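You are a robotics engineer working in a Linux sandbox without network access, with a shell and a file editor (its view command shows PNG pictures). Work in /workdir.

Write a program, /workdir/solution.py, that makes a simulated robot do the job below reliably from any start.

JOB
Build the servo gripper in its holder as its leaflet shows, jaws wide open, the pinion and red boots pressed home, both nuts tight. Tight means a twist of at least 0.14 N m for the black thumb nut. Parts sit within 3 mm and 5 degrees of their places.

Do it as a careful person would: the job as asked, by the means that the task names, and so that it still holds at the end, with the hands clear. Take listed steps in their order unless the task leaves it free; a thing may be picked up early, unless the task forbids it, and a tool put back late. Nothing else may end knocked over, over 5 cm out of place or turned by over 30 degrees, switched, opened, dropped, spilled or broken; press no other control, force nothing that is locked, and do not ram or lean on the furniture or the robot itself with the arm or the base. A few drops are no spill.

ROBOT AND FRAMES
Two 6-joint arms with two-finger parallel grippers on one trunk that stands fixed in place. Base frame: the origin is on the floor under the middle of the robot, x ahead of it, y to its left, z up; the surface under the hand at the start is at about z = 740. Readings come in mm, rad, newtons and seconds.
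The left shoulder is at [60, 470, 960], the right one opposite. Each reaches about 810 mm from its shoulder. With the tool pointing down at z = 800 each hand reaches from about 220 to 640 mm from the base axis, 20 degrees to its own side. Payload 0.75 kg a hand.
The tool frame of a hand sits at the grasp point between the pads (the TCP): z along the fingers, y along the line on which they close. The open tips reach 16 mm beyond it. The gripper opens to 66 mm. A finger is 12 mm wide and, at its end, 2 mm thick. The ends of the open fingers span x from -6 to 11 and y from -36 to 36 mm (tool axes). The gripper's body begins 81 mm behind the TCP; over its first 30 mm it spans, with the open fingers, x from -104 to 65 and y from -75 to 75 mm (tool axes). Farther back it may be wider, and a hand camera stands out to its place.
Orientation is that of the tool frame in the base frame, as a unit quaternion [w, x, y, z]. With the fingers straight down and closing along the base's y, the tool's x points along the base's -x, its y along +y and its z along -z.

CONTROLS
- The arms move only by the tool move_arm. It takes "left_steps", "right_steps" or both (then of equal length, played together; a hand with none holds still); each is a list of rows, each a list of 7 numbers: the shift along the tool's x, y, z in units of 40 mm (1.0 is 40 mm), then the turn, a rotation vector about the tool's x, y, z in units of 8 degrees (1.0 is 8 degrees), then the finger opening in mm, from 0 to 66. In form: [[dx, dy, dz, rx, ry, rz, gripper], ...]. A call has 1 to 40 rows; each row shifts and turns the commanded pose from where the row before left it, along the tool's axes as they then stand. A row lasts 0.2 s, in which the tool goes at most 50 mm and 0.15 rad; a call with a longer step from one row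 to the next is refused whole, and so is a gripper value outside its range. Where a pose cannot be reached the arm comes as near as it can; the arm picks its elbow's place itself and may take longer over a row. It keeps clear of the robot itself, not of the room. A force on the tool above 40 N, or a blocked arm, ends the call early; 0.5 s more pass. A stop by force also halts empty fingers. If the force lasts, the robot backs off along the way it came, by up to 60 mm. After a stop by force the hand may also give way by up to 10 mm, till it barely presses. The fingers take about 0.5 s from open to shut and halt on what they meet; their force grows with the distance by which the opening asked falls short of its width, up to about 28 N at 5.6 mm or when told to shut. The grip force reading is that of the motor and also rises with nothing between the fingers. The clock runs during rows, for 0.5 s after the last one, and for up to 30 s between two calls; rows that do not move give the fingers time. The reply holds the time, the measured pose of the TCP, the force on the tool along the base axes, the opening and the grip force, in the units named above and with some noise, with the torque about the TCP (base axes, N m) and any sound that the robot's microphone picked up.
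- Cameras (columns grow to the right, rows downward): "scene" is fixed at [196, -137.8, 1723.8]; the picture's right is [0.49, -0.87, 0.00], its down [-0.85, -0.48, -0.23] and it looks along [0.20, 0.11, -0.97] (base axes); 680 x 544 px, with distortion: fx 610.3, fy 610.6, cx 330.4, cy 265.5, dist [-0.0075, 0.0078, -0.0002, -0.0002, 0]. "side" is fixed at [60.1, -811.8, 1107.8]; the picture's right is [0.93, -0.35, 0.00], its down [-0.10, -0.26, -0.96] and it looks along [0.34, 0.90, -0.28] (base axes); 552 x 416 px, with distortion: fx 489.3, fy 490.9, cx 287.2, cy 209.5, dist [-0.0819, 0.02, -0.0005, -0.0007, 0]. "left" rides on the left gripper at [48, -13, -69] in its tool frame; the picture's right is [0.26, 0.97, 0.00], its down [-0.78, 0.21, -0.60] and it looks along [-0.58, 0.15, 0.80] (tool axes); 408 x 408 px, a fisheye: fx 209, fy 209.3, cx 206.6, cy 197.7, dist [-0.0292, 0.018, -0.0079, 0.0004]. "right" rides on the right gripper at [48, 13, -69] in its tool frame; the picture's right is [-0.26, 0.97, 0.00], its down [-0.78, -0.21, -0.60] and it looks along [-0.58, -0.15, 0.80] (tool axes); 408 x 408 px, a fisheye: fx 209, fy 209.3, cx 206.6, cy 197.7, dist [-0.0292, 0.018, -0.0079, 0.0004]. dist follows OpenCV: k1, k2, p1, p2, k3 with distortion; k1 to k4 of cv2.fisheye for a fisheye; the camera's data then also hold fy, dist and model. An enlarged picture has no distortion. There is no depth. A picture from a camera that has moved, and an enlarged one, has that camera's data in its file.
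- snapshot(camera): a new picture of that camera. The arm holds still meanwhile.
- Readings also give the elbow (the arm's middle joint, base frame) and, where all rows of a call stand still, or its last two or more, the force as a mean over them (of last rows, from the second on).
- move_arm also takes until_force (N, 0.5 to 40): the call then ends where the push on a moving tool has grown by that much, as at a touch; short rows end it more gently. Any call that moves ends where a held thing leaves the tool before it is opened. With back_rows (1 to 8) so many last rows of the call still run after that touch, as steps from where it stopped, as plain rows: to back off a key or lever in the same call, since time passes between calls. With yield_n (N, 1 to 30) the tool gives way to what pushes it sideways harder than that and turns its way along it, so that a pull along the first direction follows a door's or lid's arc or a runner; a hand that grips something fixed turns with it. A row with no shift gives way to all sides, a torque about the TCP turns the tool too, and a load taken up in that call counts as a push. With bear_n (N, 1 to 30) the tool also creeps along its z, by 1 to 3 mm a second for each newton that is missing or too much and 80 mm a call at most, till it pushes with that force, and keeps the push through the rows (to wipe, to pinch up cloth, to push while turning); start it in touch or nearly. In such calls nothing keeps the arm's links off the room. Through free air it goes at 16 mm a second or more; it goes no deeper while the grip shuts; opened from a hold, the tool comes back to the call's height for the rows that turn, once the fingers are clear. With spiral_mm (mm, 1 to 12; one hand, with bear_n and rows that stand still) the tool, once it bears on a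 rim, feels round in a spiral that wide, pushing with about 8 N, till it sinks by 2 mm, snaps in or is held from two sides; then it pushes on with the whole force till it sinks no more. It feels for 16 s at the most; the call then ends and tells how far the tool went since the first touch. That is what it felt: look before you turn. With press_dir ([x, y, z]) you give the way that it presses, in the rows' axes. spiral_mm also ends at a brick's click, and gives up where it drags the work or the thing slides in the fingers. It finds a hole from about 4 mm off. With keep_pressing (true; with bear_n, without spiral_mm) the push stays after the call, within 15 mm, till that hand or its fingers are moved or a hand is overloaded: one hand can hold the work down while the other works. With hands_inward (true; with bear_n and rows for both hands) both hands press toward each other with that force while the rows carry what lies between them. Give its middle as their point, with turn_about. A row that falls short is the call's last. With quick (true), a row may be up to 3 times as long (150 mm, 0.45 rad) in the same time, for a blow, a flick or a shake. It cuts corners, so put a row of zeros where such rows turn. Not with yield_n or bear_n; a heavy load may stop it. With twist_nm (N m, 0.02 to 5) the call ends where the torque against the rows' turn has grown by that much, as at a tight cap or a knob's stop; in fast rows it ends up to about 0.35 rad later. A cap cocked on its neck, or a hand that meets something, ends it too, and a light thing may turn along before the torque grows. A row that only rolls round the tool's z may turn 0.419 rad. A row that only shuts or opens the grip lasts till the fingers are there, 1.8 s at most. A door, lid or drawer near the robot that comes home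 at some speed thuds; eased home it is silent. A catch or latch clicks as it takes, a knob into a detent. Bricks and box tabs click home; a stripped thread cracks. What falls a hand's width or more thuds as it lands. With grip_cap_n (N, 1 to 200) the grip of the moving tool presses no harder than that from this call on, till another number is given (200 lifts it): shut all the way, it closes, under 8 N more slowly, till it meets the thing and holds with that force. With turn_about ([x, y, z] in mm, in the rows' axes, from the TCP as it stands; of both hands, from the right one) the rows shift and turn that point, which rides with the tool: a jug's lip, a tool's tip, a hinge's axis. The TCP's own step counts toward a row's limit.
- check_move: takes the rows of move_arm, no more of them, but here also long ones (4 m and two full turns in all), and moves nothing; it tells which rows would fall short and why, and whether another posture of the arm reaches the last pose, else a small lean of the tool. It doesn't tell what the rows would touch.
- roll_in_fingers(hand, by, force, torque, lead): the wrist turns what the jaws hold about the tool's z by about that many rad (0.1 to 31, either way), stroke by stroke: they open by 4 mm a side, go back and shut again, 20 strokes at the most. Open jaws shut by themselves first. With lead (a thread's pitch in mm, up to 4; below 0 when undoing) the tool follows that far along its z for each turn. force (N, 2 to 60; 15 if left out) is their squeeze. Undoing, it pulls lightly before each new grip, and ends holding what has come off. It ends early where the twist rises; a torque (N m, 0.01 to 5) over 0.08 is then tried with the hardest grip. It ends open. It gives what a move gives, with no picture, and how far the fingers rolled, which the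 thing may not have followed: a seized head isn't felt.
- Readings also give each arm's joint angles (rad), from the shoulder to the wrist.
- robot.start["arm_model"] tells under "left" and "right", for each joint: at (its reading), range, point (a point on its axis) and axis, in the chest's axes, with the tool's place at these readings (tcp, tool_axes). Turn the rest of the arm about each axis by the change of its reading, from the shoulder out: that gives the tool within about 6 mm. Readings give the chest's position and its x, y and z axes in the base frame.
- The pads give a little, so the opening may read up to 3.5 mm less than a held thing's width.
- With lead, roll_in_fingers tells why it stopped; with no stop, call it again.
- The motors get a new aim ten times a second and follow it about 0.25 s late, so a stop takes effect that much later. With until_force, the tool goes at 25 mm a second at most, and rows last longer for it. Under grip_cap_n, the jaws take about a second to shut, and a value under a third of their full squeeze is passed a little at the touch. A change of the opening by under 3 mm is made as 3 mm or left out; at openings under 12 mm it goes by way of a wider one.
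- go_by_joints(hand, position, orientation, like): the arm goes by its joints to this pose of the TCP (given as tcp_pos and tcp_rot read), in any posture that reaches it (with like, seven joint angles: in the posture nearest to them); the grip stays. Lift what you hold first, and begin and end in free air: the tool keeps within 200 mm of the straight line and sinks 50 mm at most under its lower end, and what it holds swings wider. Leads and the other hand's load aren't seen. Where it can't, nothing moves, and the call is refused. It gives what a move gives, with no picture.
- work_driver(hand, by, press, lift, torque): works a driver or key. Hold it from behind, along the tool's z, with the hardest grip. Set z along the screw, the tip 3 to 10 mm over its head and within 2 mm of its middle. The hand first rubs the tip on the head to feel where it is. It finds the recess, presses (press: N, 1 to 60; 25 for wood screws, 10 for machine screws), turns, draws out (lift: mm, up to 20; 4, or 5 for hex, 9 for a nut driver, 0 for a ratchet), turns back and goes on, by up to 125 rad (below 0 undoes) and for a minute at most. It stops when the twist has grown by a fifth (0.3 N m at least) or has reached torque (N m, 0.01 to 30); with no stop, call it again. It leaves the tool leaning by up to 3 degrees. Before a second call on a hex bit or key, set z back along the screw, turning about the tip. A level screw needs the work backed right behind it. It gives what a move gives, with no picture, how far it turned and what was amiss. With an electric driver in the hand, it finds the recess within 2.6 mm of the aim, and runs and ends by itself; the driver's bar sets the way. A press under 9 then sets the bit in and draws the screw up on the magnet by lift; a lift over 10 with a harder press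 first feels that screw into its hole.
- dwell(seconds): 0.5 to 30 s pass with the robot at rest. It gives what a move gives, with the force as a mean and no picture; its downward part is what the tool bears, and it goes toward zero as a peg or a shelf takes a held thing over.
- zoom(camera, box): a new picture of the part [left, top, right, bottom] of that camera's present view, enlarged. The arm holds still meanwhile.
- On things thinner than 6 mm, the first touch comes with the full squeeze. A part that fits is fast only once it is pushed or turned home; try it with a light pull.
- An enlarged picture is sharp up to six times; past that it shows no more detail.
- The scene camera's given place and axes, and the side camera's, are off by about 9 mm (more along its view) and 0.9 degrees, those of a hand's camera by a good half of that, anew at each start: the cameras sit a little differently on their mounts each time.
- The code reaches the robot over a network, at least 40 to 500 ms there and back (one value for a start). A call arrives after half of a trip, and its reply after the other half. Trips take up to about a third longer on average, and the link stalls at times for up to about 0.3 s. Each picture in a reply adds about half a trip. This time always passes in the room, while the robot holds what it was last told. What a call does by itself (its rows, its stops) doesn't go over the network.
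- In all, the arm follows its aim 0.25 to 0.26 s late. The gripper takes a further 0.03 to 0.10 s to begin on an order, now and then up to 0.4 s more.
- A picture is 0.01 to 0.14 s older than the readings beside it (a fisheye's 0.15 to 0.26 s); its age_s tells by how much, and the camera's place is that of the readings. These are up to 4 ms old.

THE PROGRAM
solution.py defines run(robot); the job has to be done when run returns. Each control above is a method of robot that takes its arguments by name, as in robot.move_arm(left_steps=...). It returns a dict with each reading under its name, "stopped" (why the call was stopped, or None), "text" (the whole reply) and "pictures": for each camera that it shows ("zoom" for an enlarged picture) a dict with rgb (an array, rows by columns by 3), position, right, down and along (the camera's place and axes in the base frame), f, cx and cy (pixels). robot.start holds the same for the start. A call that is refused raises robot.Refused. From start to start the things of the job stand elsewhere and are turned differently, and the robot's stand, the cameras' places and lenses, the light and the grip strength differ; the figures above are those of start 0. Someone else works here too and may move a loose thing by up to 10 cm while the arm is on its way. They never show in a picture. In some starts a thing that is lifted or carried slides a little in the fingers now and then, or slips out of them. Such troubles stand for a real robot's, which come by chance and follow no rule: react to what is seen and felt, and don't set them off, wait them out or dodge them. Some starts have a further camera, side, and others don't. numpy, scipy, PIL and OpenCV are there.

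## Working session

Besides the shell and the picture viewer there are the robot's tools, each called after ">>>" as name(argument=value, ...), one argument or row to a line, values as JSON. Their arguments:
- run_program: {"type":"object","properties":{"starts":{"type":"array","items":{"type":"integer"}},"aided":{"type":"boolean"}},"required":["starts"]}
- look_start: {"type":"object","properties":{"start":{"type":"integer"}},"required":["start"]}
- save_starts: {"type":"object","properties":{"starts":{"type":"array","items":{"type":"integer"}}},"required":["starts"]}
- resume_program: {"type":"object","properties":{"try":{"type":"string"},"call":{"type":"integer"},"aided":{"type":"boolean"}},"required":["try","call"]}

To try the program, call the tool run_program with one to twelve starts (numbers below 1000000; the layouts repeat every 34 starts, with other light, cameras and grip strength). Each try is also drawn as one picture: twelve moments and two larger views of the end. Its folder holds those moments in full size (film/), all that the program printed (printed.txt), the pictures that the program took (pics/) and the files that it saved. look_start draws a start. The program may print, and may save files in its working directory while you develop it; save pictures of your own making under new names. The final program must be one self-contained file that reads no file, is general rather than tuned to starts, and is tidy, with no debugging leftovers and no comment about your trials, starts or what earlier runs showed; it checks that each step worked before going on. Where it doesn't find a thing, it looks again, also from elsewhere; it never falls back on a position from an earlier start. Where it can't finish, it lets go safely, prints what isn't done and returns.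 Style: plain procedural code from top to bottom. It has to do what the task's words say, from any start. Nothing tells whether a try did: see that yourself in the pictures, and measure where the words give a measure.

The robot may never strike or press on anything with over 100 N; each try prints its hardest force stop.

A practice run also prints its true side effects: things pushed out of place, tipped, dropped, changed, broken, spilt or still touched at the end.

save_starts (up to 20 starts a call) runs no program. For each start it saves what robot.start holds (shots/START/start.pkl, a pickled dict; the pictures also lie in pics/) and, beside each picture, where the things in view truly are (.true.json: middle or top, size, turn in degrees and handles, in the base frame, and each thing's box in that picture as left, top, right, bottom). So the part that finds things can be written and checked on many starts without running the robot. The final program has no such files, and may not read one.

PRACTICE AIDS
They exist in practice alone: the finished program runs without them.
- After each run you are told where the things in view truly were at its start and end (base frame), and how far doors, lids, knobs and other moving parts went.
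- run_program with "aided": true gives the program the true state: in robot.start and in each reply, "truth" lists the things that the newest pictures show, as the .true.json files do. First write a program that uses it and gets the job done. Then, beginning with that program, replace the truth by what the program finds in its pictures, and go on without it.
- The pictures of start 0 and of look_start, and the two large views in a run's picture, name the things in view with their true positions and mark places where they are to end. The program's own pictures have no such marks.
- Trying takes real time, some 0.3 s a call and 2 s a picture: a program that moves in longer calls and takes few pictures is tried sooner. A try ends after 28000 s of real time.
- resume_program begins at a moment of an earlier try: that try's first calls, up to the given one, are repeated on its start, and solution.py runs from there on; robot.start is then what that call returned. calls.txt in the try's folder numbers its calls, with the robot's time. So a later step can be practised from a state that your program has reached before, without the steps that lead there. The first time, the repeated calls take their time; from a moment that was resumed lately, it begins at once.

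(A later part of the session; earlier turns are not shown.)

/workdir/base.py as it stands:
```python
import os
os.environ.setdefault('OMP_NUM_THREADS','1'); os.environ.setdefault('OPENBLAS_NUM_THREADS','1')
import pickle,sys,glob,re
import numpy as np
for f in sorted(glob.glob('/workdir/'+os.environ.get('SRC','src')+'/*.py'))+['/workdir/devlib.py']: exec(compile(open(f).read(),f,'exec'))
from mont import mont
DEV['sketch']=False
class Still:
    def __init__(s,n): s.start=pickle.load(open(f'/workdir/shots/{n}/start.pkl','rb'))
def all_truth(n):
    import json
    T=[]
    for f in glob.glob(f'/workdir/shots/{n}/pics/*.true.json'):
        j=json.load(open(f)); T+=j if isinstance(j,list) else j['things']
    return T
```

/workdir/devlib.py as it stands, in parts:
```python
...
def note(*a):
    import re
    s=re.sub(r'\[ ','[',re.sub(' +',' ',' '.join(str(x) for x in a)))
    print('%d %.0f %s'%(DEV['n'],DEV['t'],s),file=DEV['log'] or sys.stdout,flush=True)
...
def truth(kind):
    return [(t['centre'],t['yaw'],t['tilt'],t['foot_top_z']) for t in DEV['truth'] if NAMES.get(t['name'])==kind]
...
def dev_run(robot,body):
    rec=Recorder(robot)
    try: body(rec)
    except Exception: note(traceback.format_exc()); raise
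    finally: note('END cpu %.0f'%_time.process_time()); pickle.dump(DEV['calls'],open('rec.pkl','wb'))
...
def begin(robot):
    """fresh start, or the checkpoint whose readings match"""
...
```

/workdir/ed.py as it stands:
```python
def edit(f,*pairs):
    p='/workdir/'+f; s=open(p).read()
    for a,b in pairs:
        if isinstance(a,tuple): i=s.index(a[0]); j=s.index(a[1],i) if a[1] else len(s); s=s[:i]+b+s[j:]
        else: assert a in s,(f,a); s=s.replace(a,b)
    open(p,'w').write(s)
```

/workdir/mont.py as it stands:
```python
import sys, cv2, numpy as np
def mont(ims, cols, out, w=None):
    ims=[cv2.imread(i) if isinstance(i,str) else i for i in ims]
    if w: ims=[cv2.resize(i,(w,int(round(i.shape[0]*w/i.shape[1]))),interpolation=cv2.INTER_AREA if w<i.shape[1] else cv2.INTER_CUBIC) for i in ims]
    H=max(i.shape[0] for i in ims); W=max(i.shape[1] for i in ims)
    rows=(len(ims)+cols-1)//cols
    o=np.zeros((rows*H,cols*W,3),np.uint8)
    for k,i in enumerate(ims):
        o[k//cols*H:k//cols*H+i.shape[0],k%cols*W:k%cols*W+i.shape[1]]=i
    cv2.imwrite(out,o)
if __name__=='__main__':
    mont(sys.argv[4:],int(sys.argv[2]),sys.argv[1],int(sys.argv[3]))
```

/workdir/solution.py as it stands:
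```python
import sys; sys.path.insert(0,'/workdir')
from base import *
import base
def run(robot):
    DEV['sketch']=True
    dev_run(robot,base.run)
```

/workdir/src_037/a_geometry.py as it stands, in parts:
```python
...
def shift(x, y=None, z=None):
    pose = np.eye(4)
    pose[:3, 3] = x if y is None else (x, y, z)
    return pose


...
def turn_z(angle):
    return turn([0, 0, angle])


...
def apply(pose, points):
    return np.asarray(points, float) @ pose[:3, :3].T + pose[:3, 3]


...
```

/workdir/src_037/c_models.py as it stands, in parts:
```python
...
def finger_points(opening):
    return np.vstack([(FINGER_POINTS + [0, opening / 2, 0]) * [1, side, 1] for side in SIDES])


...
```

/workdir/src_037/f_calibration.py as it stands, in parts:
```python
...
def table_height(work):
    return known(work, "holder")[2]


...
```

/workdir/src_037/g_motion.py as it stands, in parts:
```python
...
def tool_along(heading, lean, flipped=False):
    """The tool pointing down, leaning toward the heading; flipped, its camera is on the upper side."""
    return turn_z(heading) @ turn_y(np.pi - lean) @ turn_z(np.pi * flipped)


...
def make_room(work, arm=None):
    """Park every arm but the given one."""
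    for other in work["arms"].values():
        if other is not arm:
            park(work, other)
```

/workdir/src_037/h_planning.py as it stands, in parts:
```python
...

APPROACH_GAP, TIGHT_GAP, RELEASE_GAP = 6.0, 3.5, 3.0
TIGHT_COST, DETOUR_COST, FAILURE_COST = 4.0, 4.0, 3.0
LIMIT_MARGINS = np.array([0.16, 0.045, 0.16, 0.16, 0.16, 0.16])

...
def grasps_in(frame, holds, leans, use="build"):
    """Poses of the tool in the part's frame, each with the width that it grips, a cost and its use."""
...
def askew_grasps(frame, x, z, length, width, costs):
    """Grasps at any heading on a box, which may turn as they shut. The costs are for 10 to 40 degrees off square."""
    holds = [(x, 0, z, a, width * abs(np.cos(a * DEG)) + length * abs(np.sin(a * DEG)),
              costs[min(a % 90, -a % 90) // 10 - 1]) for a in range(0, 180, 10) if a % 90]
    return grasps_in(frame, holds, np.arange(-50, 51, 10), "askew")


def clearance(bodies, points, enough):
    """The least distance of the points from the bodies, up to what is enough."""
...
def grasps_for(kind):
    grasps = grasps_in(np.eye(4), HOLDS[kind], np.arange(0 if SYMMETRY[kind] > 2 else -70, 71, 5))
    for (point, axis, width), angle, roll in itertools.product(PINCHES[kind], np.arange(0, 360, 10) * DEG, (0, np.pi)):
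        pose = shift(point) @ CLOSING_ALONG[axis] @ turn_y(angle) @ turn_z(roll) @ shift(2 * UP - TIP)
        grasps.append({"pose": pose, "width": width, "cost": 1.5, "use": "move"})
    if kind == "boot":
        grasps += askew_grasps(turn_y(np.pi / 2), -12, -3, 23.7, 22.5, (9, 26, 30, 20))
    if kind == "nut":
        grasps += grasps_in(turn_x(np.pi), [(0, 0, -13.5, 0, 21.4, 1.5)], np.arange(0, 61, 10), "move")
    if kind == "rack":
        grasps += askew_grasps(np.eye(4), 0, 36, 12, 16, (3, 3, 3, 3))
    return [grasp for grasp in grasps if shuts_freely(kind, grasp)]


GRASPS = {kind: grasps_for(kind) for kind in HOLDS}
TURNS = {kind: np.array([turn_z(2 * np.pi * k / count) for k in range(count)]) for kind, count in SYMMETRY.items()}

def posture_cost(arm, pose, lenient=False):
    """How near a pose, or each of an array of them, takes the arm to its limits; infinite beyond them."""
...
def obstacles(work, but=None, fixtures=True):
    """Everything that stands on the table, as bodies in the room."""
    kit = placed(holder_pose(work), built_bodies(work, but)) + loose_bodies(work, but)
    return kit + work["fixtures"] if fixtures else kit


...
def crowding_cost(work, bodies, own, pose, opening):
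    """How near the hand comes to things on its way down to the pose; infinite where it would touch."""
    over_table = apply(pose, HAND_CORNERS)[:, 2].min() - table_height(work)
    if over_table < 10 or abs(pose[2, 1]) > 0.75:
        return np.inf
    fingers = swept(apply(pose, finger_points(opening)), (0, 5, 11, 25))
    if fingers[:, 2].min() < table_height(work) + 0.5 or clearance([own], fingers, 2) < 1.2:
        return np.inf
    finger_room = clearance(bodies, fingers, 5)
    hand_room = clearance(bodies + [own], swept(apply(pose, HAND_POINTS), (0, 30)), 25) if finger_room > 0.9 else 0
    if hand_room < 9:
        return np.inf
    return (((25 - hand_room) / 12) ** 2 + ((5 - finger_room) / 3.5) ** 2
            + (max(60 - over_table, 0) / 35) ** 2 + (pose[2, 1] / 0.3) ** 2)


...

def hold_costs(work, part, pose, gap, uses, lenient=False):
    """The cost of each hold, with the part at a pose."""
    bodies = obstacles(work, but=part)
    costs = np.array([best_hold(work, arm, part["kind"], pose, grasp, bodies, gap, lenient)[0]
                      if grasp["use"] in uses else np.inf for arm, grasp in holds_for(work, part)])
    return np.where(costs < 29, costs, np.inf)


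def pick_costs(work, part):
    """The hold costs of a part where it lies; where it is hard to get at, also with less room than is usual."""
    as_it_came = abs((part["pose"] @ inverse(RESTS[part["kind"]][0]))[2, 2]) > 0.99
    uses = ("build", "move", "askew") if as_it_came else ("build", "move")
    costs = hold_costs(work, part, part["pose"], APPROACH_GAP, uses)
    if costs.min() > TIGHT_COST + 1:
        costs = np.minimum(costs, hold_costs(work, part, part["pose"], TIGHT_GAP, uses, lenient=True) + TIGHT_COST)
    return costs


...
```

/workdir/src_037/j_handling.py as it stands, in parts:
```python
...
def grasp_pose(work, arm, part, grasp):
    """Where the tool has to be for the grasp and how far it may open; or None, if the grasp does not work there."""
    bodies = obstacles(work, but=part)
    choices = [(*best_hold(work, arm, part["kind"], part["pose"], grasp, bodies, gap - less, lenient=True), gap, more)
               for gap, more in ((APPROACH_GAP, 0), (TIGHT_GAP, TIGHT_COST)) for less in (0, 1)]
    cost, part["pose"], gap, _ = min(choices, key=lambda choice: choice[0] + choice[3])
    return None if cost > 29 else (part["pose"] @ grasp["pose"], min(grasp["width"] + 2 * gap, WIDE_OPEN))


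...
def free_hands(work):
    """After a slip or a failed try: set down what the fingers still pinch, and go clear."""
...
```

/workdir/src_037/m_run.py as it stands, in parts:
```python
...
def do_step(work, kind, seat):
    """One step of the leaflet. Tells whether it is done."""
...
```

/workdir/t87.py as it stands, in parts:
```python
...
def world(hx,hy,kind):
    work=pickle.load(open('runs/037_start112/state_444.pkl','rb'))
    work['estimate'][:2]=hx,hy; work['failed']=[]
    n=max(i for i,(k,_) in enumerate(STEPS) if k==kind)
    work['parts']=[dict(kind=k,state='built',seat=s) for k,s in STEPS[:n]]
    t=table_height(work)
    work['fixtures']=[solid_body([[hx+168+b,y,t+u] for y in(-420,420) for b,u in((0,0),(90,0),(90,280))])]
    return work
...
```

```bash
cd /workdir; cat > t88.py <<'E'
from t87 import *
# what any fingertip could reach behind the holder: best hand room for closed fingertips at a point
def best_room(work,p,opening,level):
    bodies=obstacles(work); best=-99
    for arm in work['arms'].values():
        T=np.array([shift(p)@tool_along(h*DEG,l*DEG)@turn_z(r*DEG)@shift(-TIP) for h in range(-120,121,10) for l in range(10,76,5) for r in ((0,180) if level else range(0,360,20))])
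        c=posture_cost(arm,T,True); T=T[c<12]
        for t in T:
            if apply(t,HAND_CORNERS)[:,2].min()-table_height(work)<6: continue
            if clearance(bodies,apply(t,finger_points(opening)),3)<1.5: continue
            best=max(best,clearance(bodies,apply(t,HAND_POINTS),12))
            if best>=12: return best
    return best
hx,hy=float(sys.argv[1]),float(sys.argv[2]); work=world(hx,hy,sys.argv[3])
for dx in (125,100,75):
    print(dx,' '.join('%3.0f/%3.0f'%tuple(best_room(work,np.array([hx+dx,hy+dy,table_height(work)+z]),o,l) for o,l,z in((30,True,9),(0,False,9))) for dy in range(75,-76,-25)),flush=True)
E
(timeout 560 python3 t88.py 485 45 nut > v/z1.txt &  timeout 560 python3 t88.py 535 -5 nut > v/z2.txt; wait); cat v/z1.txt v/z2.txt
```

```text
125  12/ 12  12/ 12  12/ 12  11/ 12  -0/  7  12/ 12  12/ 12
100  12/ 12  12/ 12  12/ 12   6/ 12   2/ 12  12/ 12  12/ 12
75  12/ 12  12/ 12 -99/ 12 -99/ 12 -99/ 12  12/ 12  12/ 12
125  12/ 12  -0/ 12 -99/-99 -99/-99 -99/-99  10/ 12  12/ 12
100  12/ 12  12/ 12 -99/  1 -99/-99 -99/ 11  12/ 12  12/ 12
75  12/ 12 -99/ 12 -99/  9 -99/-99 -99/ 10  12/ 12  12/ 12
```

```bash
cd /workdir; sed -n 40,349p src/k_steps.py
```

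```text
def look_at_built(work, camera, part, heights=(0,)):
    """How a part that was built in lies against its seat, along the seat's axes, or None if it is not seen there."""
    kind, pose = part["kind"], holder_pose(work) @ part["seat"]
    slides = 12 if kind in ("rack", "boot") else 2
    view = take_view(work, camera, swept(apply(pose, SHAPES[kind]["corners"]), heights), 6 + slides)
    to_camera = inverse(true_camera(work, view))
    screens = hand_screens(work, view) + placed(to_camera @ holder_pose(work), built_bodies(work, but=part))
    pivot = to_camera @ pose
    starts = [about(pivot, shift(along, 0, height))
              for height in heights for along in ((0, -6, 6) if slides > 2 else (0,))]
    if kind == "plate":
        starts += [about(pivot, shift(0, 0, 2.5) @ tilt(side * 4 * DEG)) for tilt in (turn_x, turn_y) for side in SIDES]
    doubt = spread([slides, 1.0, 1.5 + max(heights)], 2)
    fit = locate(view, [(SHAPES[kind], pivot)], pivot, doubt, screens, starts, 4, 6 if kind == "plate" else 3,
                 colour_weigher(work, view, part))
    note("built", kind, camera, "found %.2f n %d" % (fit["found"], fit["count"]), six(from_six(fit["six"])))  #D
    sketch(view, "built", [(SHAPES[kind], fit["motion"] @ pivot)], screens)  #D
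    return fit["six"] if fit["found"] > EDGES_NEEDED[kind] and fit["count"] > 20 else None


def look_at_seated(work, camera, part):
    """Like look_at_built, for a part that may still stand high."""
    look_at_housing(work, camera)
    return look_at_built(work, camera, part, np.arange(0, STANDS_HIGH[part["kind"]], 3.5))


def is_seated(kind, off):
    """Whether a part that lies so far off its seat is in it, if not yet pressed or screwed home or slid open."""
    if off is None:
        return False
    along = 14 if kind in ("rack", "boot") else 2.8
    turned = abs(off[5]) if SYMMETRY[kind] <= 2 else 0
    return (abs(off[0]) < along and abs(off[1]) < 2.8 and -4 < off[2] < STANDS_HIGH[kind]
            and max(np.hypot(*off[3:5]), turned) < LEANS[kind] * DEG)


def lies_flat(off):
    return off is not None and off[2] < 1.5 and np.hypot(*off[3:5]) < 1.5 * DEG


def confirm_seated(work, arm, part):
    """Like look_at_seated. Where the first view has the part off its seat, two more views have their say."""
    offs = [look_at_seated(work, arm["hand"], part)]
    for swing in () if is_seated(part["kind"], offs[0]) else (35, -35):
        camera = go_and_look(work, (holder_pose(work) @ part["seat"])[:3, 3], swing, 100)
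        offs.append(look_at_seated(work, camera, part) if camera else None)
    seen = [off for off in offs if off is not None]
    return np.median(seen, axis=0) if len(seen) > len(offs) / 2 else None


def jaw_parts(work, seat):
    """The rack and the boot that are built in on the seat's side."""
    return [part for part in work["parts"] if part["state"] == "built" and part["kind"] in ("rack", "boot")
            and part["seat"][0, 3] * seat[0, 3] > 0]


def jaw_place(work, camera, seat):
    """Look how far out the jaw on the seat's side has slid, and keep that in mind. Gives how far, or None."""
    parts = sorted(jaw_parts(work, seat), key=lambda part: part["kind"])
    off = look_at_built(work, camera, parts[0])
    if not is_seated(parts[0]["kind"], off):
        return None
    place = min(abs((parts[0]["seat"] @ from_six(off))[0, 3]), JAW_OPEN + 1.2)
    for part in parts:
        part["seat"] = shift(np.sign(seat[0, 3]) * place - part["seat"][0, 3], 0, 0) @ part["seat"]
    return place


def find_jaw(work, seat):
    """Like jaw_place, from the scene camera and else from a hand."""
    make_room(work)
    look_at_housing(work, "scene")
    place = jaw_place(work, "scene", seat)
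    for swing in (0, 40, -40):
        camera = go_and_look(work, (holder_pose(work) @ seat)[:3, 3], swing, 100) if place is None else None
        if camera:
            look_at_housing(work, camera)
            place = jaw_place(work, camera, seat)
    return place


def seat_now(work, kind, seat):
    """A boot's seat goes with its rack."""
    if kind != "boot":
        return seat
    return shift(jaw_parts(work, seat)[0]["seat"][0, 3] - seat[0, 3], 0, 0) @ seat


def look_again(work, arm, seat, mm, degrees):
    """Look at the held part and at where it is to go. Tells whether it is still held so that it can go there."""
    seen = look_in_hand(work, arm, mm, degrees)
    look_at_housing(work, arm["hand"])
    return seen and hold_for(work, arm, holder_pose(work) @ seat)[0] < 29


def bring_over(work, arm, seat):
    """Bring the held part close over its seat. Gives the seat, turned as the hand needs it; None if it can't go in."""
    kind, (cost, pose) = arm["holds"]["kind"], hold_for(work, arm, holder_pose(work) @ seat)
    if cost > 29:
        return None
    angles = stroke_range(work, arm, lifted(pose, 5), arm["grasp"], 3.0) if kind == "nut" else []
    seat = inverse(holder_pose(work)) @ pose @ turn_z(angles[len(angles) // 4] if len(angles) else 0)
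    travel(work, arm, over_seat(work, arm, seat, ENTRY[kind] + 22))
    if not look_again(work, arm, seat, 2.5, 4):
        return None
    if kind == "boot":
        jaw_place(work, arm["hand"], seat)
        seat = seat_now(work, kind, seat)
    sink(work, arm, over_seat(work, arm, seat, ENTRY[kind]), (11,), arm["in hand"][:3, 3])
    return seat if look_again(work, arm, seat, 0.6, 1) else None


def peck(work, arm, seat, offset):
    """One try to get the held part started in its seat, so far off the seat's axis. Tells whether it went in."""
    kind, point = arm["holds"]["kind"], arm["in hand"][:3, 3]
    pose = over_seat(work, arm, shift(*offset, 0) @ seat, ENTRY[kind])
    take_aim(work, arm, pose, point, *FITS[kind])
    arm["bound"] = True
    for depth in (3.5, 6.0, None):
        if depth:
            swing_by(work, arm, miss(work, arm, pose, point)[0][2] - depth, point)
        else:
            rub(work, arm, pose, point, FITS[kind][1])
        note("peck", offset, depth, six(from_six(seat_miss(work, arm, lifted(seat, ENTRY[kind])))), arm["force"].round())  #D
        if miss(work, arm, pose, point)[0][2] > ENTERED[kind]:
            return True
    return kind == "nut"


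def slide_down(work, arm, seat):
    """Lower a part that has gone in for as far as it slides. Gives its height over the seat."""
    kind, point = arm["holds"]["kind"], arm["in hand"][:3, 3]
    height, stalls = seat_miss(work, arm, seat)[2], 0
    while height > 0.3 and stalls < 3:
        before = height
        nudge(work, arm, over_seat(work, arm, seat, max(height - 6, -3.5)), point)
        height = seat_miss(work, arm, seat)[2]
        note("slid", six(from_six(seat_miss(work, arm, seat))), arm["force"].round())  #D
        if before - height < 1.5 and height < (6 if kind == "boot" else 2.5):
            break
        if before - height < 1.5:
            rub(work, arm, over_seat(work, arm, seat, 0), point, FITS[kind][1], 4.0)
            height, stalls = seat_miss(work, arm, seat)[2], stalls + 1
            note("rubbed", six(from_six(seat_miss(work, arm, seat))), arm["force"].round())  #D
    return height


def draw_out(work, arm, seat):
    """Lift the held part clear of its seat again."""
    kind, point = arm["holds"]["kind"], arm["in hand"][:3, 3]
    ease_off(work, arm)
    for up in np.arange(seat_miss(work, arm, seat)[2] + 6, ENTRY[kind], 6):
        nudge(work, arm, over_seat(work, arm, seat, up), point)
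    swing_by(work, arm, ENTRY[kind] + 5 - seat_miss(work, arm, seat)[2], point)
    arm["bound"] = False


def lower_in(work, arm, seat):
    """Get the held part into its seat. Tells whether it went down far enough."""
    kind = arm["holds"]["kind"]
    for offset in OFFSETS:
        sink(work, arm, over_seat(work, arm, seat, ENTRY[kind]), (5,), arm["in hand"][:3, 3])
        entered = peck(work, arm, seat, offset)
        housing_touched(work)
        peek(work, "peck")  #D
        if entered:
            look_again(work, arm, seat, 0.6, 1.5)
            if kind == "nut":
                entered = np.hypot(*seat_miss(work, arm, seat)[:2]) < 3
            else:
                entered = slide_down(work, arm, seat) < STANDS_HIGH[kind]
        if entered and kind == "boot":
            look_again(work, arm, seat, 0.6, 1.5)
            entered = is_seated(kind, seat_miss(work, arm, seat))
            note("on the post", entered, six(from_six(seat_miss(work, arm, seat))), truth("boot"))  #D
        if entered:
            return True
        draw_out(work, arm, seat)
        if not look_again(work, arm, seat, 1.0, 3):
            break
    return False


def press_till_snap(work, arm, home, point, forces, least):
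    """Press harder and harder till a snap has been heard, and with so many newtons at least.

    It ends early where the point sinks past its place at the tool's home pose, and so has nothing under it.
    """
    for newtons in forces:
        if newtons > least and "snap" in work["heard"] or miss(work, arm, home, point)[0][2] > 7:
            break
        if press_down(work, arm, newtons, point):
            break
        note("pressed", newtons, apply(inverse(holder_pose(work)) @ true_tool(work, arm), point).round(1), arm["force"], repr(work["heard"]))  #D


def push_outward(work, arm, tool, seat):
    """Slide the jaw that the fingers hold against its end stop. The tool's pose is that for a jaw at JAW_OPEN."""
    for beyond in (1.5, 3.5):
        nudge(work, arm, shift(holder_pose(work)[:3, 0] * np.sign(seat[0, 3]) * beyond) @ tool)
        note("opened out", apply(inverse(holder_pose(work)), -miss(work, arm, tool)[0] + holder_pose(work)[:3, 3]).round(1), arm["force"].round())  #D


def wide_open(seat):
    """The seat of a rack or a boot with its jaw wide open."""
    return shift(np.sign(seat[0, 3]) * JAW_OPEN - seat[0, 3], 0, 0) @ seat


def build_in(work, arm, seat):
    """Put the held part into its seat and let go of it. If it does not go in, the hand keeps it."""
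    part = arm["holds"]
    kind, seat = part["kind"], bring_over(work, arm, seat)
    work["heard"] = ""
    if seat is None or not lower_in(work, arm, seat @ shift(-1.2 * (kind == "rack"), 0, 0)):
        return
    if kind in ("pinion", "boot"):
        forces = (8, 12, 16) if kind == "pinion" else (7,)
        press_till_snap(work, arm, over_seat(work, arm, seat, 0), arm["in hand"][:3, 3], forces, 16)
        ease_off(work, arm)
    if kind in ("rack", "boot"):
        seat = wide_open(seat)
        push_outward(work, arm, over_seat(work, arm, seat, seat_miss(work, arm, seat)[2] - 1), seat)
    if kind == "nut":
        start_thread(work, arm, seat)
    let_go(work, arm, max(arm["width"], arm["grasp"]["width"] - 1))
    part.update(state="built", seat=seat, pose=holder_pose(work) @ seat, snapped="snap" in work["heard"])
    peek(work, "let go")  #D
    part["off"] = confirm_seated(work, arm, part)
    part["home"] = lies_flat(part["off"]) if kind == "plate" else part["snapped"] and kind == "pinion"
    if not is_seated(kind, part["off"]):
        lose(part)


def pressing_hand(work, part, point):
    """The arm that best presses on a point of a built part, and its tool's pose in the part's frame."""
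    pose = holder_pose(work) @ part["seat"]
    own, bodies = (SHAPES[part["kind"]], lifted(pose, -2)), obstacles(work, but=part)
    grasps = grasps_in(shift(point), [(0, 0, 0, heading, 0, 0) for heading in range(0, 360, 20)], np.arange(0, 51, 10))
    choices = [(posture_cost(arm, pose @ grasp["pose"]) + 3 * grasp["cost"], arm, grasp["pose"])
               for arm in work["arms"].values() for grasp in grasps]
    choices.sort(key=lambda choice: choice[0])
    return min(choices[:40], key=lambda choice: choice[0] + crowding_cost(work, bodies, own, pose @ choice[2], 0))[1:]


def push_home(work, part):
    """Press a part that stands in its seat home with the shut fingertips, where it is highest. Tells whether it is."""
    kind = part["kind"]
    point = max(PRESS_POINTS[kind], key=lambda point: apply(from_six(part["off"]), point)[2] - 0.01 * abs(point[1]))
    arm, in_part = pressing_hand(work, part, point)
    make_room(work, arm)
    travel(work, arm, lifted(holder_pose(work) @ part["seat"] @ in_part, 38), 0)
    off = look_at_seated(work, arm["hand"], part)
    off = np.zeros(6) if off is None else off
    tool = holder_pose(work) @ part["seat"] @ shift(off[0], 0, 0) @ in_part
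    height, work["heard"] = max(apply(from_six(off), point)[2] - point[2], 0), "snap" if part["snapped"] else ""
    sink(work, arm, tool, (height + 14, height + 5))
    arm["bound"] = True
    sink(work, arm, tool, np.arange(height, -3, -3))
    press_till_snap(work, arm, tool, TIP, PRESS_FORCES[kind], 20)
    height = -miss(work, arm, tool)[0][2]
    peek(work, "pushed")  #D
    ease_off(work, arm)
    arm["bound"] = False
    housing_touched(work)
    glide(work, arm, within_reach(arm, lifted(tool, 35)), 8.0)
    note("pushed", height, repr(work["heard"]), truth(kind))  #D
    part["snapped"] = "snap" in work["heard"]
    if kind != "plate" and height > -3:
        return height < (3.0 if part["snapped"] else 0.8)
    part["off"] = confirm_seated(work, arm, part)
    if not is_seated(kind, part["off"]):
        lose(part)
    return kind == "plate" and lies_flat(part["off"])


def open_jaw(work, part):
    """Take a jaw by its post or its boot and slide it wide open."""
    holds, seated = holds_for(work, part), holder_pose(work) @ part["seat"]
    costs = hold_costs(work, part, seated, APPROACH_GAP - 1, ("build",)) + [grasp["cost"] for _, grasp in holds]
    if costs.min() == np.inf:
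        return
    arm, grasp = holds[np.argmin(costs)]
    pose = best_hold(work, arm, part["kind"], seated, grasp, obstacles(work, but=part), APPROACH_GAP - 1)[1]
    in_seat = inverse(seated) @ pose @ grasp["pose"]
    make_room(work, arm)
    travel(work, arm, lifted(pose @ grasp["pose"], LOOK_HEIGHT), min(grasp["width"] + 2 * APPROACH_GAP, WIDE_OPEN))
    look_at_housing(work, arm["hand"])
    jaw_place(work, arm["hand"], part["seat"])
    if settle(work, arm, holder_pose(work) @ part["seat"] @ in_seat, (24, 14, 5, 0)):
        arm["bound"] = True
        grip(work, arm, part["kind"])
        push_outward(work, arm, holder_pose(work) @ wide_open(part["seat"]) @ in_seat, part["seat"])
        housing_touched(work)
    let_go(work, arm, grasp["width"])


def keep_open(work, part):
    """See to it that a jaw is wide open. Tells whether it is."""
    for tries_left in (2, 1, 0):
        place = find_jaw(work, part["seat"])
        note("jaw", place, truth("rack"), truth("holder"))  #D
        if place is None:
            lose(part)
            return False
        if place > JAW_OPEN - (0.8 if tries_left == 2 else 1.5):
            return True
        if tries_left:
            open_jaw(work, part)
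    return False
```

```bash
cd /workdir; cat src/l_nuts.py; grep -n "crowding_cost\|best_hold\|hold_for(" src/*.py | cut -c1-150
```

```text
# ---------------------------------------------------------------------------
# Running a nut down. The studs lie too far off for a hand that points straight
# down, so the leaning hand swings about the stud's axis, stroke by stroke.
# ---------------------------------------------------------------------------

PITCH, STROKE_GAP, TIGHT_TWIST = 1.0, 4.5, 0.14
STROKE_ANGLES = -np.arange(144) * 2.5 * DEG
POST_EDGES = block(-6, 6, -8, 8, 28, 49.5)["edges"][::2, :3]

# Grasps for the strokes. The high ones keep the fingers farther from the jaws' posts.
STROKE_GRASPS = (grasps_in(np.eye(4), [(0, 0, 8, 0, 21.4, 0)], np.arange(0, 56, 5))
                 + grasps_in(np.eye(4), [(2, 0, 10, 0, 21.4, 1.0)], np.arange(25, 51, 2.5)))


def post_room(work, tools, width):
    """For each pose of the tool, how far its fingers stay from the jaws' posts, shut and open."""
    posts = np.vstack([apply(holder_pose(work) @ part["seat"], POST_EDGES) for part in work["parts"]
                       if part["kind"] == "rack" and part["state"] == "built"])
    points = (posts - tools[:, None, :3, 3]) @ tools[:, :3, :3]
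    points[..., 1] = np.abs(points[..., 1])
    rooms = [depth_outside(FINGERS[1]["solids"], points.reshape(-1, 3) - [0, half, 0])
             for half in (width / 2 - 0.5, width / 2 + STROKE_GAP)]
    return np.minimum(*rooms).reshape(len(tools), -1).min(axis=1)


def stroke_runs(work, arm, pose, grasp, room, reach=np.inf):
    """Over two clockwise turns of a nut's pose, the unbroken runs of angles at which the grasp works."""
    nut = (SHAPES["nut"], pose)
    bodies = [body for body in obstacles(work) if body[0] is not nut[0] or np.linalg.norm((body[1] - pose)[:2, 3]) > 10]
    tools = np.array([pose @ turn_z(angle) @ grasp["pose"] for angle in STROKE_ANGLES])
    works = (posture_cost(arm, tools) < 6) & (post_room(work, tools, grasp["width"]) > room)
    works &= np.linalg.norm(wrist_of(arm, tools), axis=1) < reach
    for k in np.nonzero(works[::2])[0] * 2:
        works[k:k + 2] &= crowding_cost(work, bodies, nut, tools[k], grasp["width"] + 2 * STROKE_GAP) < 6
    joints, runs = joints_for(arm, tools), [[]]
    for turns, k in itertools.product((0, 1), range(len(tools))):
        if not works[k] or np.abs(joints[k] - joints[k - 1]).max() > 0.13:
            runs.append([])
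        if works[k]:
            runs[-1].append(STROKE_ANGLES[k] - 2 * np.pi * turns)
    return runs


def stroke_range(work, arm, pose, grasp, room, reach=np.inf):
    return np.array(max(stroke_runs(work, arm, pose, grasp, room, reach), key=len))


def in_rows(angles):
    """A run of angles, thinned out to one for each row."""
    return np.linspace(angles[0], angles[-1], (len(angles) + 1) // 3 + 1)


def best_stroke(work, pose):
    """The arm, the grasp and the angles for the widest strokes, up to half a turn; None if there is no room for any."""
    for room, reach, enough in ((3.5, 590, 12), (2.5, 592, 10), (1.2, 593, 7), (0.5, 595, 5), (0.5, np.inf, 3)):
        choices = [(arm, grasp, stroke_range(work, arm, pose, grasp, room, reach))
                   for arm in work["arms"].values() for grasp in STROKE_GRASPS]
        choices = [choice for choice in choices if len(choice[2]) > enough]
        note(room, sorted([(len(r) * 2.5 - 2.5, a["hand"][0], round(np.arccos(-g["pose"][2, 2]) / DEG, 1), round(apply(g["pose"], TIP)[0])) for a, g, r in choices])[::-1][:6])  #D
        if choices:
            merits = [np.log(min(len(angles), 85)) - 0.2 * grasp["cost"] for _, grasp, angles in choices]
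            arm, grasp, angles = choices[np.argmax(merits)]
            return arm, grasp, in_rows(angles[max(len(angles) - 73, 0) // 2:][:73])
    return None


def stroke_path(arm, pose, grasp, angles):
    """Joint angles for the hand to follow the nut through these turns, down its thread."""
    poses = [lifted(pose, (angle - angles[0]) * PITCH / (2 * np.pi)) @ turn_z(angle) for angle in angles]
    return np.array([reachable_joints(arm, turned @ grasp["pose"]) for turned in poses])


def start_thread(work, arm, seat):
    """Turn the nut that has just been set on its stud as far as the hand goes."""
    pose = holder_pose(work) @ lifted(seat, seat_miss(work, arm, seat)[2] - 3)
    angles = in_rows(np.append(0.0, stroke_runs(work, arm, lifted(pose, 3), arm["grasp"], 2.0)[0][1:85]))
    note("start thread", angles[[0, -1]] / DEG, truth("nut"))  #D
    follow(work, arm, stroke_path(arm, pose, {"pose": inverse(arm["in hand"])}, angles))
    note("started", arm["force"].round(), arm["torque"], truth("nut"))  #D


def feel_stroke(work, arm, path, step, idle=None):
    """Follow a stroke so many rows at a time. Gives the twist after each piece, and whether the nut was firm.

    It is firm when the twist exceeds that of the idle stroke, or when the fingers walk off it.
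    """
    twists = []
    for first in range(1, len(path), step):
        piece = path[first:first + step]
        stopped = follow(work, arm, piece)
        twists.append(arm["torque"][2])
        walked = np.linalg.norm(miss(work, arm, tool_pose(arm, piece[-1]))[0][:2])
        note("  piece", "%.2f idle %.2f walked %.1f" % (twists[-1], -9 if idle is None else idle[len(twists) - 1], walked), arm["opening"], arm["force"].round(), [t[1] for t in truth("nut")], [t[3][0] for t in truth("nut")], [t[0][1] for t in truth("rack")])  #D
        if idle is not None and (stopped or walked > 4 or twists[-1] - idle[len(twists) - 1] > TIGHT_TWIST):
            return twists, True
    return twists, False


def tighten(work, part, firm_strokes):
    """Turn a nut down till so many strokes in a row have found it firm. Tells whether it is tight on its seat."""
    stroke = best_stroke(work, holder_pose(work) @ part["seat"])
    if stroke is None:
        return False
    arm, grasp, angles = stroke
    opening, drop = grasp["width"] + 2 * STROKE_GAP, (angles[0] - angles[-1]) * PITCH / (2 * np.pi)

    def nut_pose(height):
        return holder_pose(work) @ lifted(part["seat"], height)

    def tool_at(height, angle):
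        return nut_pose(height) @ turn_z(angle) @ grasp["pose"]

    make_room(work, arm)
    travel(work, arm, tool_at(34, angles[0]), opening)
    look_at_housing(work, arm["hand"])
    height = part["height"]
    note("tighten", arm["hand"], describe(grasp), angles[[0, -1]] / DEG, height)  #D
    sink(work, arm, tool_at(height, angles[0]), (12, 4, 0))
    idle, firm, turned = None, 0, 0.0
    while firm < firm_strokes and turned < part["height"] + 3.5:
        if not any(settle(work, arm, tool_at(height, angles[0]), ()) for _ in range(3)):
            break
        near_seat = height < 2.0
        if near_seat and idle is None:
            idle = feel_stroke(work, arm, stroke_path(arm, nut_pose(height), grasp, angles), 4)[0]
            reached = len(angles) - 1
        else:
            arm["bound"] = True
            if not -4.5 < grip(work, arm, "nut") - grasp["width"] < 1.5:
                break
            level = height - miss(work, arm, tool_at(height, angles[0]))[0][2] - 1.5
            path = stroke_path(arm, nut_pose(level), grasp, angles)
            twists, is_firm = feel_stroke(work, arm, path, 4 if near_seat else len(path), idle)
            reached = min(4 * len(twists), len(angles) - 1) if near_seat else len(angles) - 1
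            firm = firm + 1 if is_firm else 0
            turned += drop * max(reached / (len(angles) - 1), 0.3)
            height = max(height - drop * reached / (len(angles) - 1), 0)
            set_grip(work, arm, opening)
            arm["bound"] = False
        if firm < firm_strokes:
            if np.abs(miss(work, arm, tool_at(height, angles[reached]))[0][:2]).max() > 2.5:
                nudge(work, arm, tool_at(height, angles[reached]))
            follow(work, arm, stroke_path(arm, nut_pose(height), grasp, angles)[reached - 1::-1])
            note("back", miss(work, arm, tool_at(height, angles[0]))[0].round(1), arm["force"].round(), [t[1] for t in truth("nut")])  #D
    let_go(work, arm, grasp["width"] + 1)
    housing_touched(work)
    off = look_at_seated(work, arm["hand"], part)
    peek(work, "tightened")  #D
    part["height"] = height if off is None else max(off[2], 0)
    if not is_seated("nut", off) and firm < firm_strokes:
        lose(part)
    return firm >= firm_strokes and part["height"] < 2.5
src/h_planning.py:131:def crowding_cost(work, bodies, own, pose, opening):
src/h_planning.py:147:def best_hold(work, arm, kind, pose, grasp, bodies, gap, lenient=False):
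src/h_planning.py:161:        crowding = crowding_cost(work, bodies, (SHAPES[kind], pose), tools[k], grasp["width"] + 2 * gap)
src/h_planning.py:233:    costs = np.array([best_hold(work, arm, part["kind"], pose, grasp, bodies, gap, lenient)[0]
src/h_planning.py:263:        alone = np.array([[crowding_cost(work, [], own, own[1] @ tool, grasp["width"] + 2 * APPROACH_GAP)
src/h_planning.py:312:                among_others = best_hold(work, arm, part["kind"], spots[spot], grasp, bodies, APPROACH_GAP)[0]
src/j_handling.py:53:    choices = [(*best_hold(work, arm, part["kind"], part["pose"], grasp, bodies, gap - less, lenient=True), gap, more)
src/j_handling.py:127:def hold_for(work, arm, pose):
src/j_handling.py:138:    return best_hold(work, arm, arm["holds"]["kind"], pose, grasp, obstacles(work), RELEASE_GAP - 1, lenient=True)
src/j_handling.py:156:    choices = [(hold_for(work, arm, spot)[0] + 8 * (rest is as_taken), spot) for place in free_places(work, part)[:6]
src/j_handling.py:180:        if spot is None or hold_for(work, arm, spot)[0] > 29:
src/j_handling.py:182:        spot = hold_for(work, arm, spot)[1]
src/j_handling.py:185:        if tries_left > 1 and hold_for(work, arm, spot)[0] > 29:
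src/k_steps.py:133:    return seen and hold_for(work, arm, holder_pose(work) @ seat)[0] < 29
src/k_steps.py:138:    kind, (cost, pose) = arm["holds"]["kind"], hold_for(work, arm, holder_pose(work) @ seat)
src/k_steps.py:282:    return min(choices[:40], key=lambda choice: choice[0] + crowding_cost(work, bodies, own, pose @ choice[2], 0))[1:]
src/k_steps.py:323:    pose = best_hold(work, arm, part["kind"], seated, grasp, obstacles(work, but=part), APPROACH_GAP - 1)[1]
src/l_nuts.py:34:        works[k:k + 2] &= crowding_cost(work, bodies, nut, tools[k], grasp["width"] + 2 * STROKE_GAP) < 6
src/m_run.py:36:            pose = hold_for(work, arm, holder_pose(work) @ seat)[1]
```

```bash
cd /workdir; cat > /tmp/e.py <<'E'
from ed import edit
edit('src/h_planning.py',
('''APPROACH_GAP, TIGHT_GAP, RELEASE_GAP = 6.0, 3.5, 3.0
TIGHT_COST, DETOUR_COST, FAILURE_COST = 4.0, 4.0, 3.0
''','''APPROACH_GAP, TIGHT_GAP, RELEASE_GAP, HAND_ROOM = 6.0, 3.5, 3.0, 9.0
TIGHT_COST, DETOUR_COST, FAILURE_COST = 4.0, 4.0, 3.0

# Ever tighter ways to get at a part: the gap from it to each finger, the room round the hand, and the cost.
APPROACHES = [(APPROACH_GAP, HAND_ROOM, 0.0), (TIGHT_GAP, HAND_ROOM, TIGHT_COST), (TIGHT_GAP, 3.5, 4 * TIGHT_COST)]
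'''),
('''def crowding_cost(work, bodies, own, pose, opening):''','''def crowding_cost(work, bodies, own, pose, opening, room=HAND_ROOM):'''),
('''    if hand_room < 9:''','''    if hand_room < room:'''),
('''def best_hold(work, arm, kind, pose, grasp, bodies, gap, lenient=False):''','''def best_hold(work, arm, kind, pose, grasp, bodies, gap, lenient=False, room=HAND_ROOM):'''),
('''tools[k], grasp["width"] + 2 * gap)
''','''tools[k], grasp["width"] + 2 * gap, room)
'''),
('''def hold_costs(work, part, pose, gap, uses, lenient=False):''','''def hold_costs(work, part, pose, gap, uses, lenient=False, room=HAND_ROOM):'''),
('''grasp, bodies, gap, lenient)[0]''','''grasp, bodies, gap, lenient, room)[0]'''),
('''    costs = hold_costs(work, part, part["pose"], APPROACH_GAP, uses)
    if costs.min() > TIGHT_COST + 1:
        costs = np.minimum(costs, hold_costs(work, part, part["pose"], TIGHT_GAP, uses, lenient=True) + TIGHT_COST)
    return costs
''','''    costs = np.inf
    for gap, room, more in APPROACHES:
        if np.min(costs) > more + 1:
            costs = np.minimum(costs, hold_costs(work, part, part["pose"], gap, uses, more > 0, room) + more)
    return costs
'''),
('''    if kind == "rack":
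        grasps += askew_grasps(np.eye(4), 0, 36, 12, 16, (3, 3, 3, 3))
''','''    if kind == "rack":
        grasps += askew_grasps(np.eye(4), 0, 36, 12, 16, (3, 3, 3, 3))
    if kind == "cover":
        holds = [(0, y, 2.2, 90 + off, (36 + 11 * abs(np.sin(off * DEG))) / np.cos(off * DEG), 4 + abs(off) / 3)
                 for y in (0, 20) for off in (-30, -20, -10, 10, 20, 30)]
        grasps += grasps_in(np.eye(4), holds, np.arange(-60, 61, 10), "askew")
'''))
edit('src/j_handling.py',
('''    choices = [(*best_hold(work, arm, part["kind"], part["pose"], grasp, bodies, gap - less, lenient=True), gap, more)
               for gap, more in ((APPROACH_GAP, 0), (TIGHT_GAP, TIGHT_COST)) for less in (0, 1)]
''','''    choices = [(*best_hold(work, arm, part["kind"], part["pose"], grasp, bodies, gap - less, True, room - less), gap, more)
               for gap, room, more in APPROACHES for less in (0, 1)]
'''))
E
PYTHONPATH=. python3 /tmp/e.py; python3 -c "
from base import *
import collections
print({k:collections.Counter(g['use'] for g in v) for k,v in GRASPS.items()})"; (timeout 560 python3 t87.py 485 45 cover nut > v/z1.txt &  timeout 560 python3 t87.py 535 -5 cover pinion > v/z2.txt; wait); paste v/z1.txt v/z2.txt
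```

```text
{'servo': Counter({'build': 232, 'move': 182}), 'plate': Counter({'build': 193, 'move': 112}), 'pinion': Counter({'move': 164, 'build': 30}), 'rack': Counter({'askew': 352, 'move': 300, 'build': 232}), 'cover': Counter({'move': 288, 'askew': 258, 'build': 232}), 'nut': Counter({'move': 158, 'build': 30}), 'boot': Counter({'askew': 352, 'move': 216, 'build': 116})}
cover 485.0 45.0 columns dy -150..150	cover 535.0 -5.0 columns dy -150..150
 150 |             |	 150 |             |
 125 |.. ..X..X.1..|	 125 |.. ..XX1X.1..|
 100 |.....11X2.1..|	 100 |..122XXX211..|
  75 |....     ....|	  75 |....     ....|
  50 |...       ...|	  50 |...       ...|
  25 |...       ...|	  25 |...       X..|
   0 |...        ..|	   0 |...        ..|
 -25 |...       ...|	 -25 |...       ...|
 -50 |...       ...|	 -50 |...       ...|
 -75 |....     ....|	 -75 |....     ....|
-100 |.............|	-100 |.............|
166s	139s
nut 485.0 45.0 columns dy -150..150	pinion 535.0 -5.0 columns dy -150..150
 150 |......1X1....|	 150 |....XXXXX....|
 125 |.......X.....|	 125 |.....XXX.....|
 100 |.......X.....|	 100 |.....2X1.....|
  75 |.....1XX.....|	  75 |.....XXX.....|
  50 |....     ....|	  50 |....     ....|
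  25 |....     ....|	  25 |....     ....|
   0 |....     ....|	   0 |....     ....|
 -25 |....     ....|	 -25 |....     ....|
 -50 |....     ....|	 -50 |....     ....|
 -75 |.............|	 -75 |.............|
-100 |.............|	-100 |.............|
185s	107s
```

```bash
cd /workdir; cat exp_boot.py; cat > exp_go.py <<'E'
import sys; sys.path.insert(0,'/workdir')
from base import *
import base
def body(robot):
    work=base.begin(robot)
    for kind,seat in STEPS[5:6]:
        note('STEP',kind,base.do_step(work,kind,seat),truth(kind),truth('rack'),truth('nut'))
    base.free_hands(work); base.make_room(work)
def run(robot):
    dev_run(robot,body)
E
cp exp_go.py solution.py
```

```text
import sys; sys.path.insert(0,'/workdir')
from base import *
import base
def run(robot): dev_run(robot,body)
def body(robot):
    work=base.begin(robot)
    part=[p for p in work['parts'] if p['kind']=='boot'  and (holder_pose(work)@p['seat'])[1,3]>holder_pose(work)[1,3]][0]
    note('before',truth('boot'))
    arms=work['arms']; ph=base.pressing_hand
    base.pressing_hand=lambda w,p,pt: ph(dict(w,arms={'left':arms['left']}),p,pt)
    part['snapped']=False
    base.PRESS_FORCES['boot']=(10,15,20,24,28)
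    push_home(work,part); note('after',truth('boot'))
    arm=arms['left']
    holds, seated = holds_for(work, part), holder_pose(work) @ part["seat"]
    costs = hold_costs(work, part, seated, APPROACH_GAP - 1, ("build",)) + [grasp["cost"] for _, grasp in holds]
    arm, grasp = holds[np.argmin(costs)]
    pose = best_hold(work, arm, part["kind"], seated, grasp, obstacles(work, but=part), APPROACH_GAP - 1)[1]
    make_room(work, arm)
    travel(work, arm, lifted(pose @ grasp["pose"], LOOK_HEIGHT), 40)
    look_at_housing(work, arm["hand"])
    settle(work, arm, pose @ grasp["pose"], (24, 14, 5, 0)); arm['bound']=True
    grip(work,arm,'boot'); note('gripped',truth('boot'))
    for up in (2,4,6,9):
        nudge(work,arm,lifted(pose@grasp['pose'],up)); note('pull',up,arm['force'],miss(work,arm,pose@grasp['pose'])[0],truth('boot'),truth('holder'))
```

>>> resume_program(
  try="037_start112",
  call=444,
  aided=true,
)

```text
start 112: the program ran to its end; ended at 876 s after 110 calls; force stops 0; side effects: none; picture: runs/038_start112/film.png
truly, at the start (base frame, mm): gripper servo middle [537.0, -135.0, 761.0], turned 142.0 degrees; guide plate middle [469.0, 179.0, 746.0], turned -165.0 degrees; gripper cover middle [595.0, 35.0, 744.0], turned -166.0 degrees; rack jaw middle [346.0, 99.0, 765.0], turned 89.0 degrees; rack jaw middle [309.0, -38.0, 765.0], turned 118.0 degrees; pinion middle [283.0, 96.0, 752.0], turned 136.0 degrees; finger boot middle [304.0, 192.0, 749.0], turned 72.0 degrees; black thumb nut middle [575.0, 193.0, 748.0], turned 1.0 degrees; finger boot middle [509.0, -50.0, 749.0], turned 96.0 degrees; black thumb nut middle [597.0, -42.0, 748.0], turned -75.0 degrees; battery middle [286.0, -225.0, 747.0], turned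 -93.0 degrees; battery middle [328.0, -225.0, 747.0], turned -86.0 degrees; gripper housing middle [485.0, 45.0, 778.0], turned -90.0 degrees; yellow gear motor middle [405.0, -225.0, 751.0], turned -90.0 degrees; rover wheel middle [406.0, -305.0, 771.0], turned 0.0 degrees; bumper middle [303.0, -335.0, 749.0], turned -96.0 degrees
truly, at the end (base frame, mm): gripper servo middle [485.0, 35.0, 769.0], turned -90.0 degrees; guide plate middle [484.0, 46.0, 792.0], turned -90.0 degrees; gripper cover middle [485.0, 45.0, 802.0], turned -90.0 degrees; rack jaw middle [491.0, 31.0, 814.0], turned -90.0 degrees; rack jaw middle [478.0, 61.0, 814.0], turned 90.0 degrees; pinion middle [485.0, 45.0, 798.0], turned 151.0 degrees; finger boot middle [304.0, 192.0, 749.0], turned 72.0 degrees; black thumb nut middle [575.0, 193.0, 748.0], turned 1.0 degrees; finger boot middle [509.0, -50.0, 749.0], turned 96.0 degrees; black thumb nut middle [597.0, -42.0, 748.0], turned -75.0 degrees; spacer sleeve middle [316.0, -470.0, 754.0], turned 90.0 degrees; spacer sleeve middle [310.0, -520.0, 754.0], turned 90.0 degrees; spacer sleeve middle [310.0, -420.0, 754.0], turned 90.0 degrees; bumper middle [303.0, -335.0, 749.0], turned -96.0 degrees; rover chassis middle [480.0, -470.0, 780.0], turned -90.0 degrees; rover wheel middle [406.0, -305.0, 771.0], turned 0.0 degrees
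```

```bash
cd /workdir; grep -E "STEP|FAILED|SLIPPED|END|Error|plan|gripped|TEXT|SHORT|sink" runs/038_start112/log.txt | cut -c1-200 | head -40; cat build.py lint.py
```

```text
446 0 plan cover part 0.5 seat 1.2 direct 3.2 best 3.2 left build at [0. 27. 5.] z [-0. -0.42 -0.91] x [-0. -0.91 0.42] None
447 684 TRAVEL SHORT None (array([2.6 , -4.77, 15.39]), array([-0.01, -0.02, -0. ]))
448 684 PICK FAILED cover [([602.0, 46.0, 744.0], -150.0, 0, [740.0, 748.0])]
454 702 TRAVEL SHORT None (array([1.93, -1.96, 15.25]), array([-0.02, -0.02, 0. ]))
457 706 plan cover part 3.2 seat 1.2 direct inf best 15.4 left askew at [0. 20. 6.] z [-0.22 -0.6 -0.77] x [0.26 0.72 -0.64] (1, array([305. , -45. , 737.6, 0. , 0. , 0. ]))
461 721 sink 14 [1.2 -0.2 1.3] [-13. 6. 5.]
462 722 sink 5 [-2.2 -0.2 -1.9] [-2. 2. 3.]
463 723 sink 0 [-0.1 0.2 0.7] [-7. 4. 5.]
465 725 gripped 35.4 42.31407238606106 [([595.0, 34.0, 745.0], -173.0, 2, [740.0, 751.0])]
472 737 sink 14 [-0.6 0.2 -1.1] [0. -1. 2.]
473 738 sink 4 [0. -2.2 2. ] [-4. 7. 6.]
474 739 sink -2.5 [-1.7 -0.2 -1.3] [-4. 7. 7.]
484 751 plan cover part 0.0 seat 1.2 direct 1.2 best 1.2 left build at [0. 12. 5.] z [-0. -0.34 -0.94] x [-0. -0.94 0.34] None
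485 761 TRAVEL SHORT None (array([0.1 , -3.73, 11.93]), array([-0.02, -0. , 0. ]))
488 765 sink 14 [-0.1 -1.9 1.2] [-2. 2. 4.]
489 766 sink 5 [0.3 0.2 -0.3] [-2. 3. 4.]
490 767 sink 0 [0.3 -1.5 1. ] [-4. 6. 3.]
492 770 gripped 35.0 36 [([310.0, -47.0, 744.0], 180.0, 0, [740.0, 748.0])]
493 772 TEXT stopped in row 6 (left hand): the held thing left the tool; the commanded pose is now the measured one
493 772 SLIPPED cover 0.0 [([310.0, -46.0, 744.0], -172.0, 0, [740.0, 748.0])]
501 790 TRAVEL SHORT None (array([-0.53, 3.88, 11.35]), array([0.03, -0.01, 0. ]))
504 794 plan cover part 0.0 seat 1.2 direct 1.2 best 1.2 left build at [0. 12. 5.] z [-0. -0.34 -0.94] x [-0. -0.94 0.34] None
506 810 TRAVEL SHORT None (array([1.55, -5.46, 15.3 ]), array([-0.02, -0.01, 0. ]))
510 814 sink 14 [-0.4 -1.4 0.5] [-1. 1. 4.]
511 815 sink 5 [0.2 -0.4 0.5] [-2. 3. 4.]
512 816 sink 0 [0.2 -0.9 1. ] [-2. 5. 4.]
514 818 gripped 35.4 36 [([310.0, -46.0, 744.0], -172.0, 0, [740.0, 748.0])]
522 836 sink 11 [1.3 -0.9 2.1] [-5. 7. 2.]
525 838 sink 5 [0.5 -1.2 1. ] [-5. 6. 3.]
553 869 STEP cover True [([485.0, 45.0, 802.0], -90.0, 0, [798.0, 806.0])] [([491.0, 31.0, 814.0], -90.0, 0, [789.0, 839.0]), ([478.0, 61.0, 814.0], 90.0, 0, [789.0, 839.0])] [([575.0, 193.0, 748.0], 
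554 876 END cpu 34
"""src/*.py -> final.py (no development lines)"""
import glob,re,sys
parts=[]
for f in sorted(glob.glob('/workdir/src/*.py')):
    s=''.join(l for l in open(f) if not l.rstrip().endswith('#D'))
    parts.append(s.strip('\n'))
s='\n\n\n'.join(parts)+'\n'
open('/workdir/final.py','w').write(s)
compile(s,'final.py','exec')
for w in ('note(','sketch(','peek(','truth','DEV','pickle','open(','checkpoint'):
    for i,l in enumerate(s.split('\n')):
        if re.search(r'(?<![\w_])'+re.escape(w),l): print('LEFT',i+1,l)
print(len(s.split('\n')),'lines; over 120:',sum(len(l)>120 for l in s.split('\n')))
import ast,glob,re,builtins
s=open('final.py').read(); T=ast.parse(s)
loads={n.id for n in ast.walk(T) if isinstance(n,ast.Name) and isinstance(n.ctx,ast.Load)}
top=set()
for n in T.body:
    if isinstance(n,(ast.FunctionDef,ast.ClassDef)):
        if n.name in top: print('twice',n.name)
        top.add(n.name)
    elif isinstance(n,(ast.Import,ast.ImportFrom)): top|={(a.asname or a.name) for a in n.names}
    else: top|={m.id for m in ast.walk(n) if isinstance(m,ast.Name) and isinstance(m.ctx,ast.Store)}
print('unused top',[n for n in top if n not in loads and n!='run'])
for f in T.body:
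    if isinstance(f,ast.FunctionDef):
        st={m.id for m in ast.walk(f) if isinstance(m,ast.Name) and isinstance(m.ctx,ast.Store)}|{m.arg for m in ast.walk(f) if isinstance(m,ast.arg)}|{m.name for m in ast.walk(f) if isinstance(m,(ast.FunctionDef,ast.ExceptHandler)) and m is not f and m.name}
        ld={m.id for m in ast.walk(f) if isinstance(m,ast.Name) and isinstance(m.ctx,ast.Load)}
        u=[n for n in st if n not in ld and n!='_']; d=[n for n in ld if n not in st and n not in top and not hasattr(builtins,n)]
        sh=[n for n in st if n in {g.name for g in T.body if isinstance(g,ast.FunctionDef)}]
        if u or d or sh: print(f.name,'unused',u,'undefined',d,'shadows',sh)
for f in sorted(glob.glob('src/*.py')):
    for i,l in enumerate(open(f)):
        if len(l.rstrip())>120 and not l.rstrip().endswith('#D'): print(f[4],i+1,l.rstrip())
```

```bash
cd /workdir; cat > /tmp/e.py <<'E'
from ed import edit
edit('src/j_handling.py',
('''    bodies = obstacles(work, but=part)
    choices = [(*best_hold(work, arm, part["kind"], part["pose"], grasp, bodies, gap - less, True, room - less), gap, more)
''','''    kind, bodies = part["kind"], obstacles(work, but=part)
    choices = [(*best_hold(work, arm, kind, part["pose"], grasp, bodies, gap - less, True, room - less), gap, more)
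'''))
E
PYTHONPATH=. python3 /tmp/e.py; python3 build.py && python3 lint.py; cp -r src src_039; cp final.py solution.py; cp final.py final_039.py
```

```text
2755 lines; over 120: 0
unused top []
```

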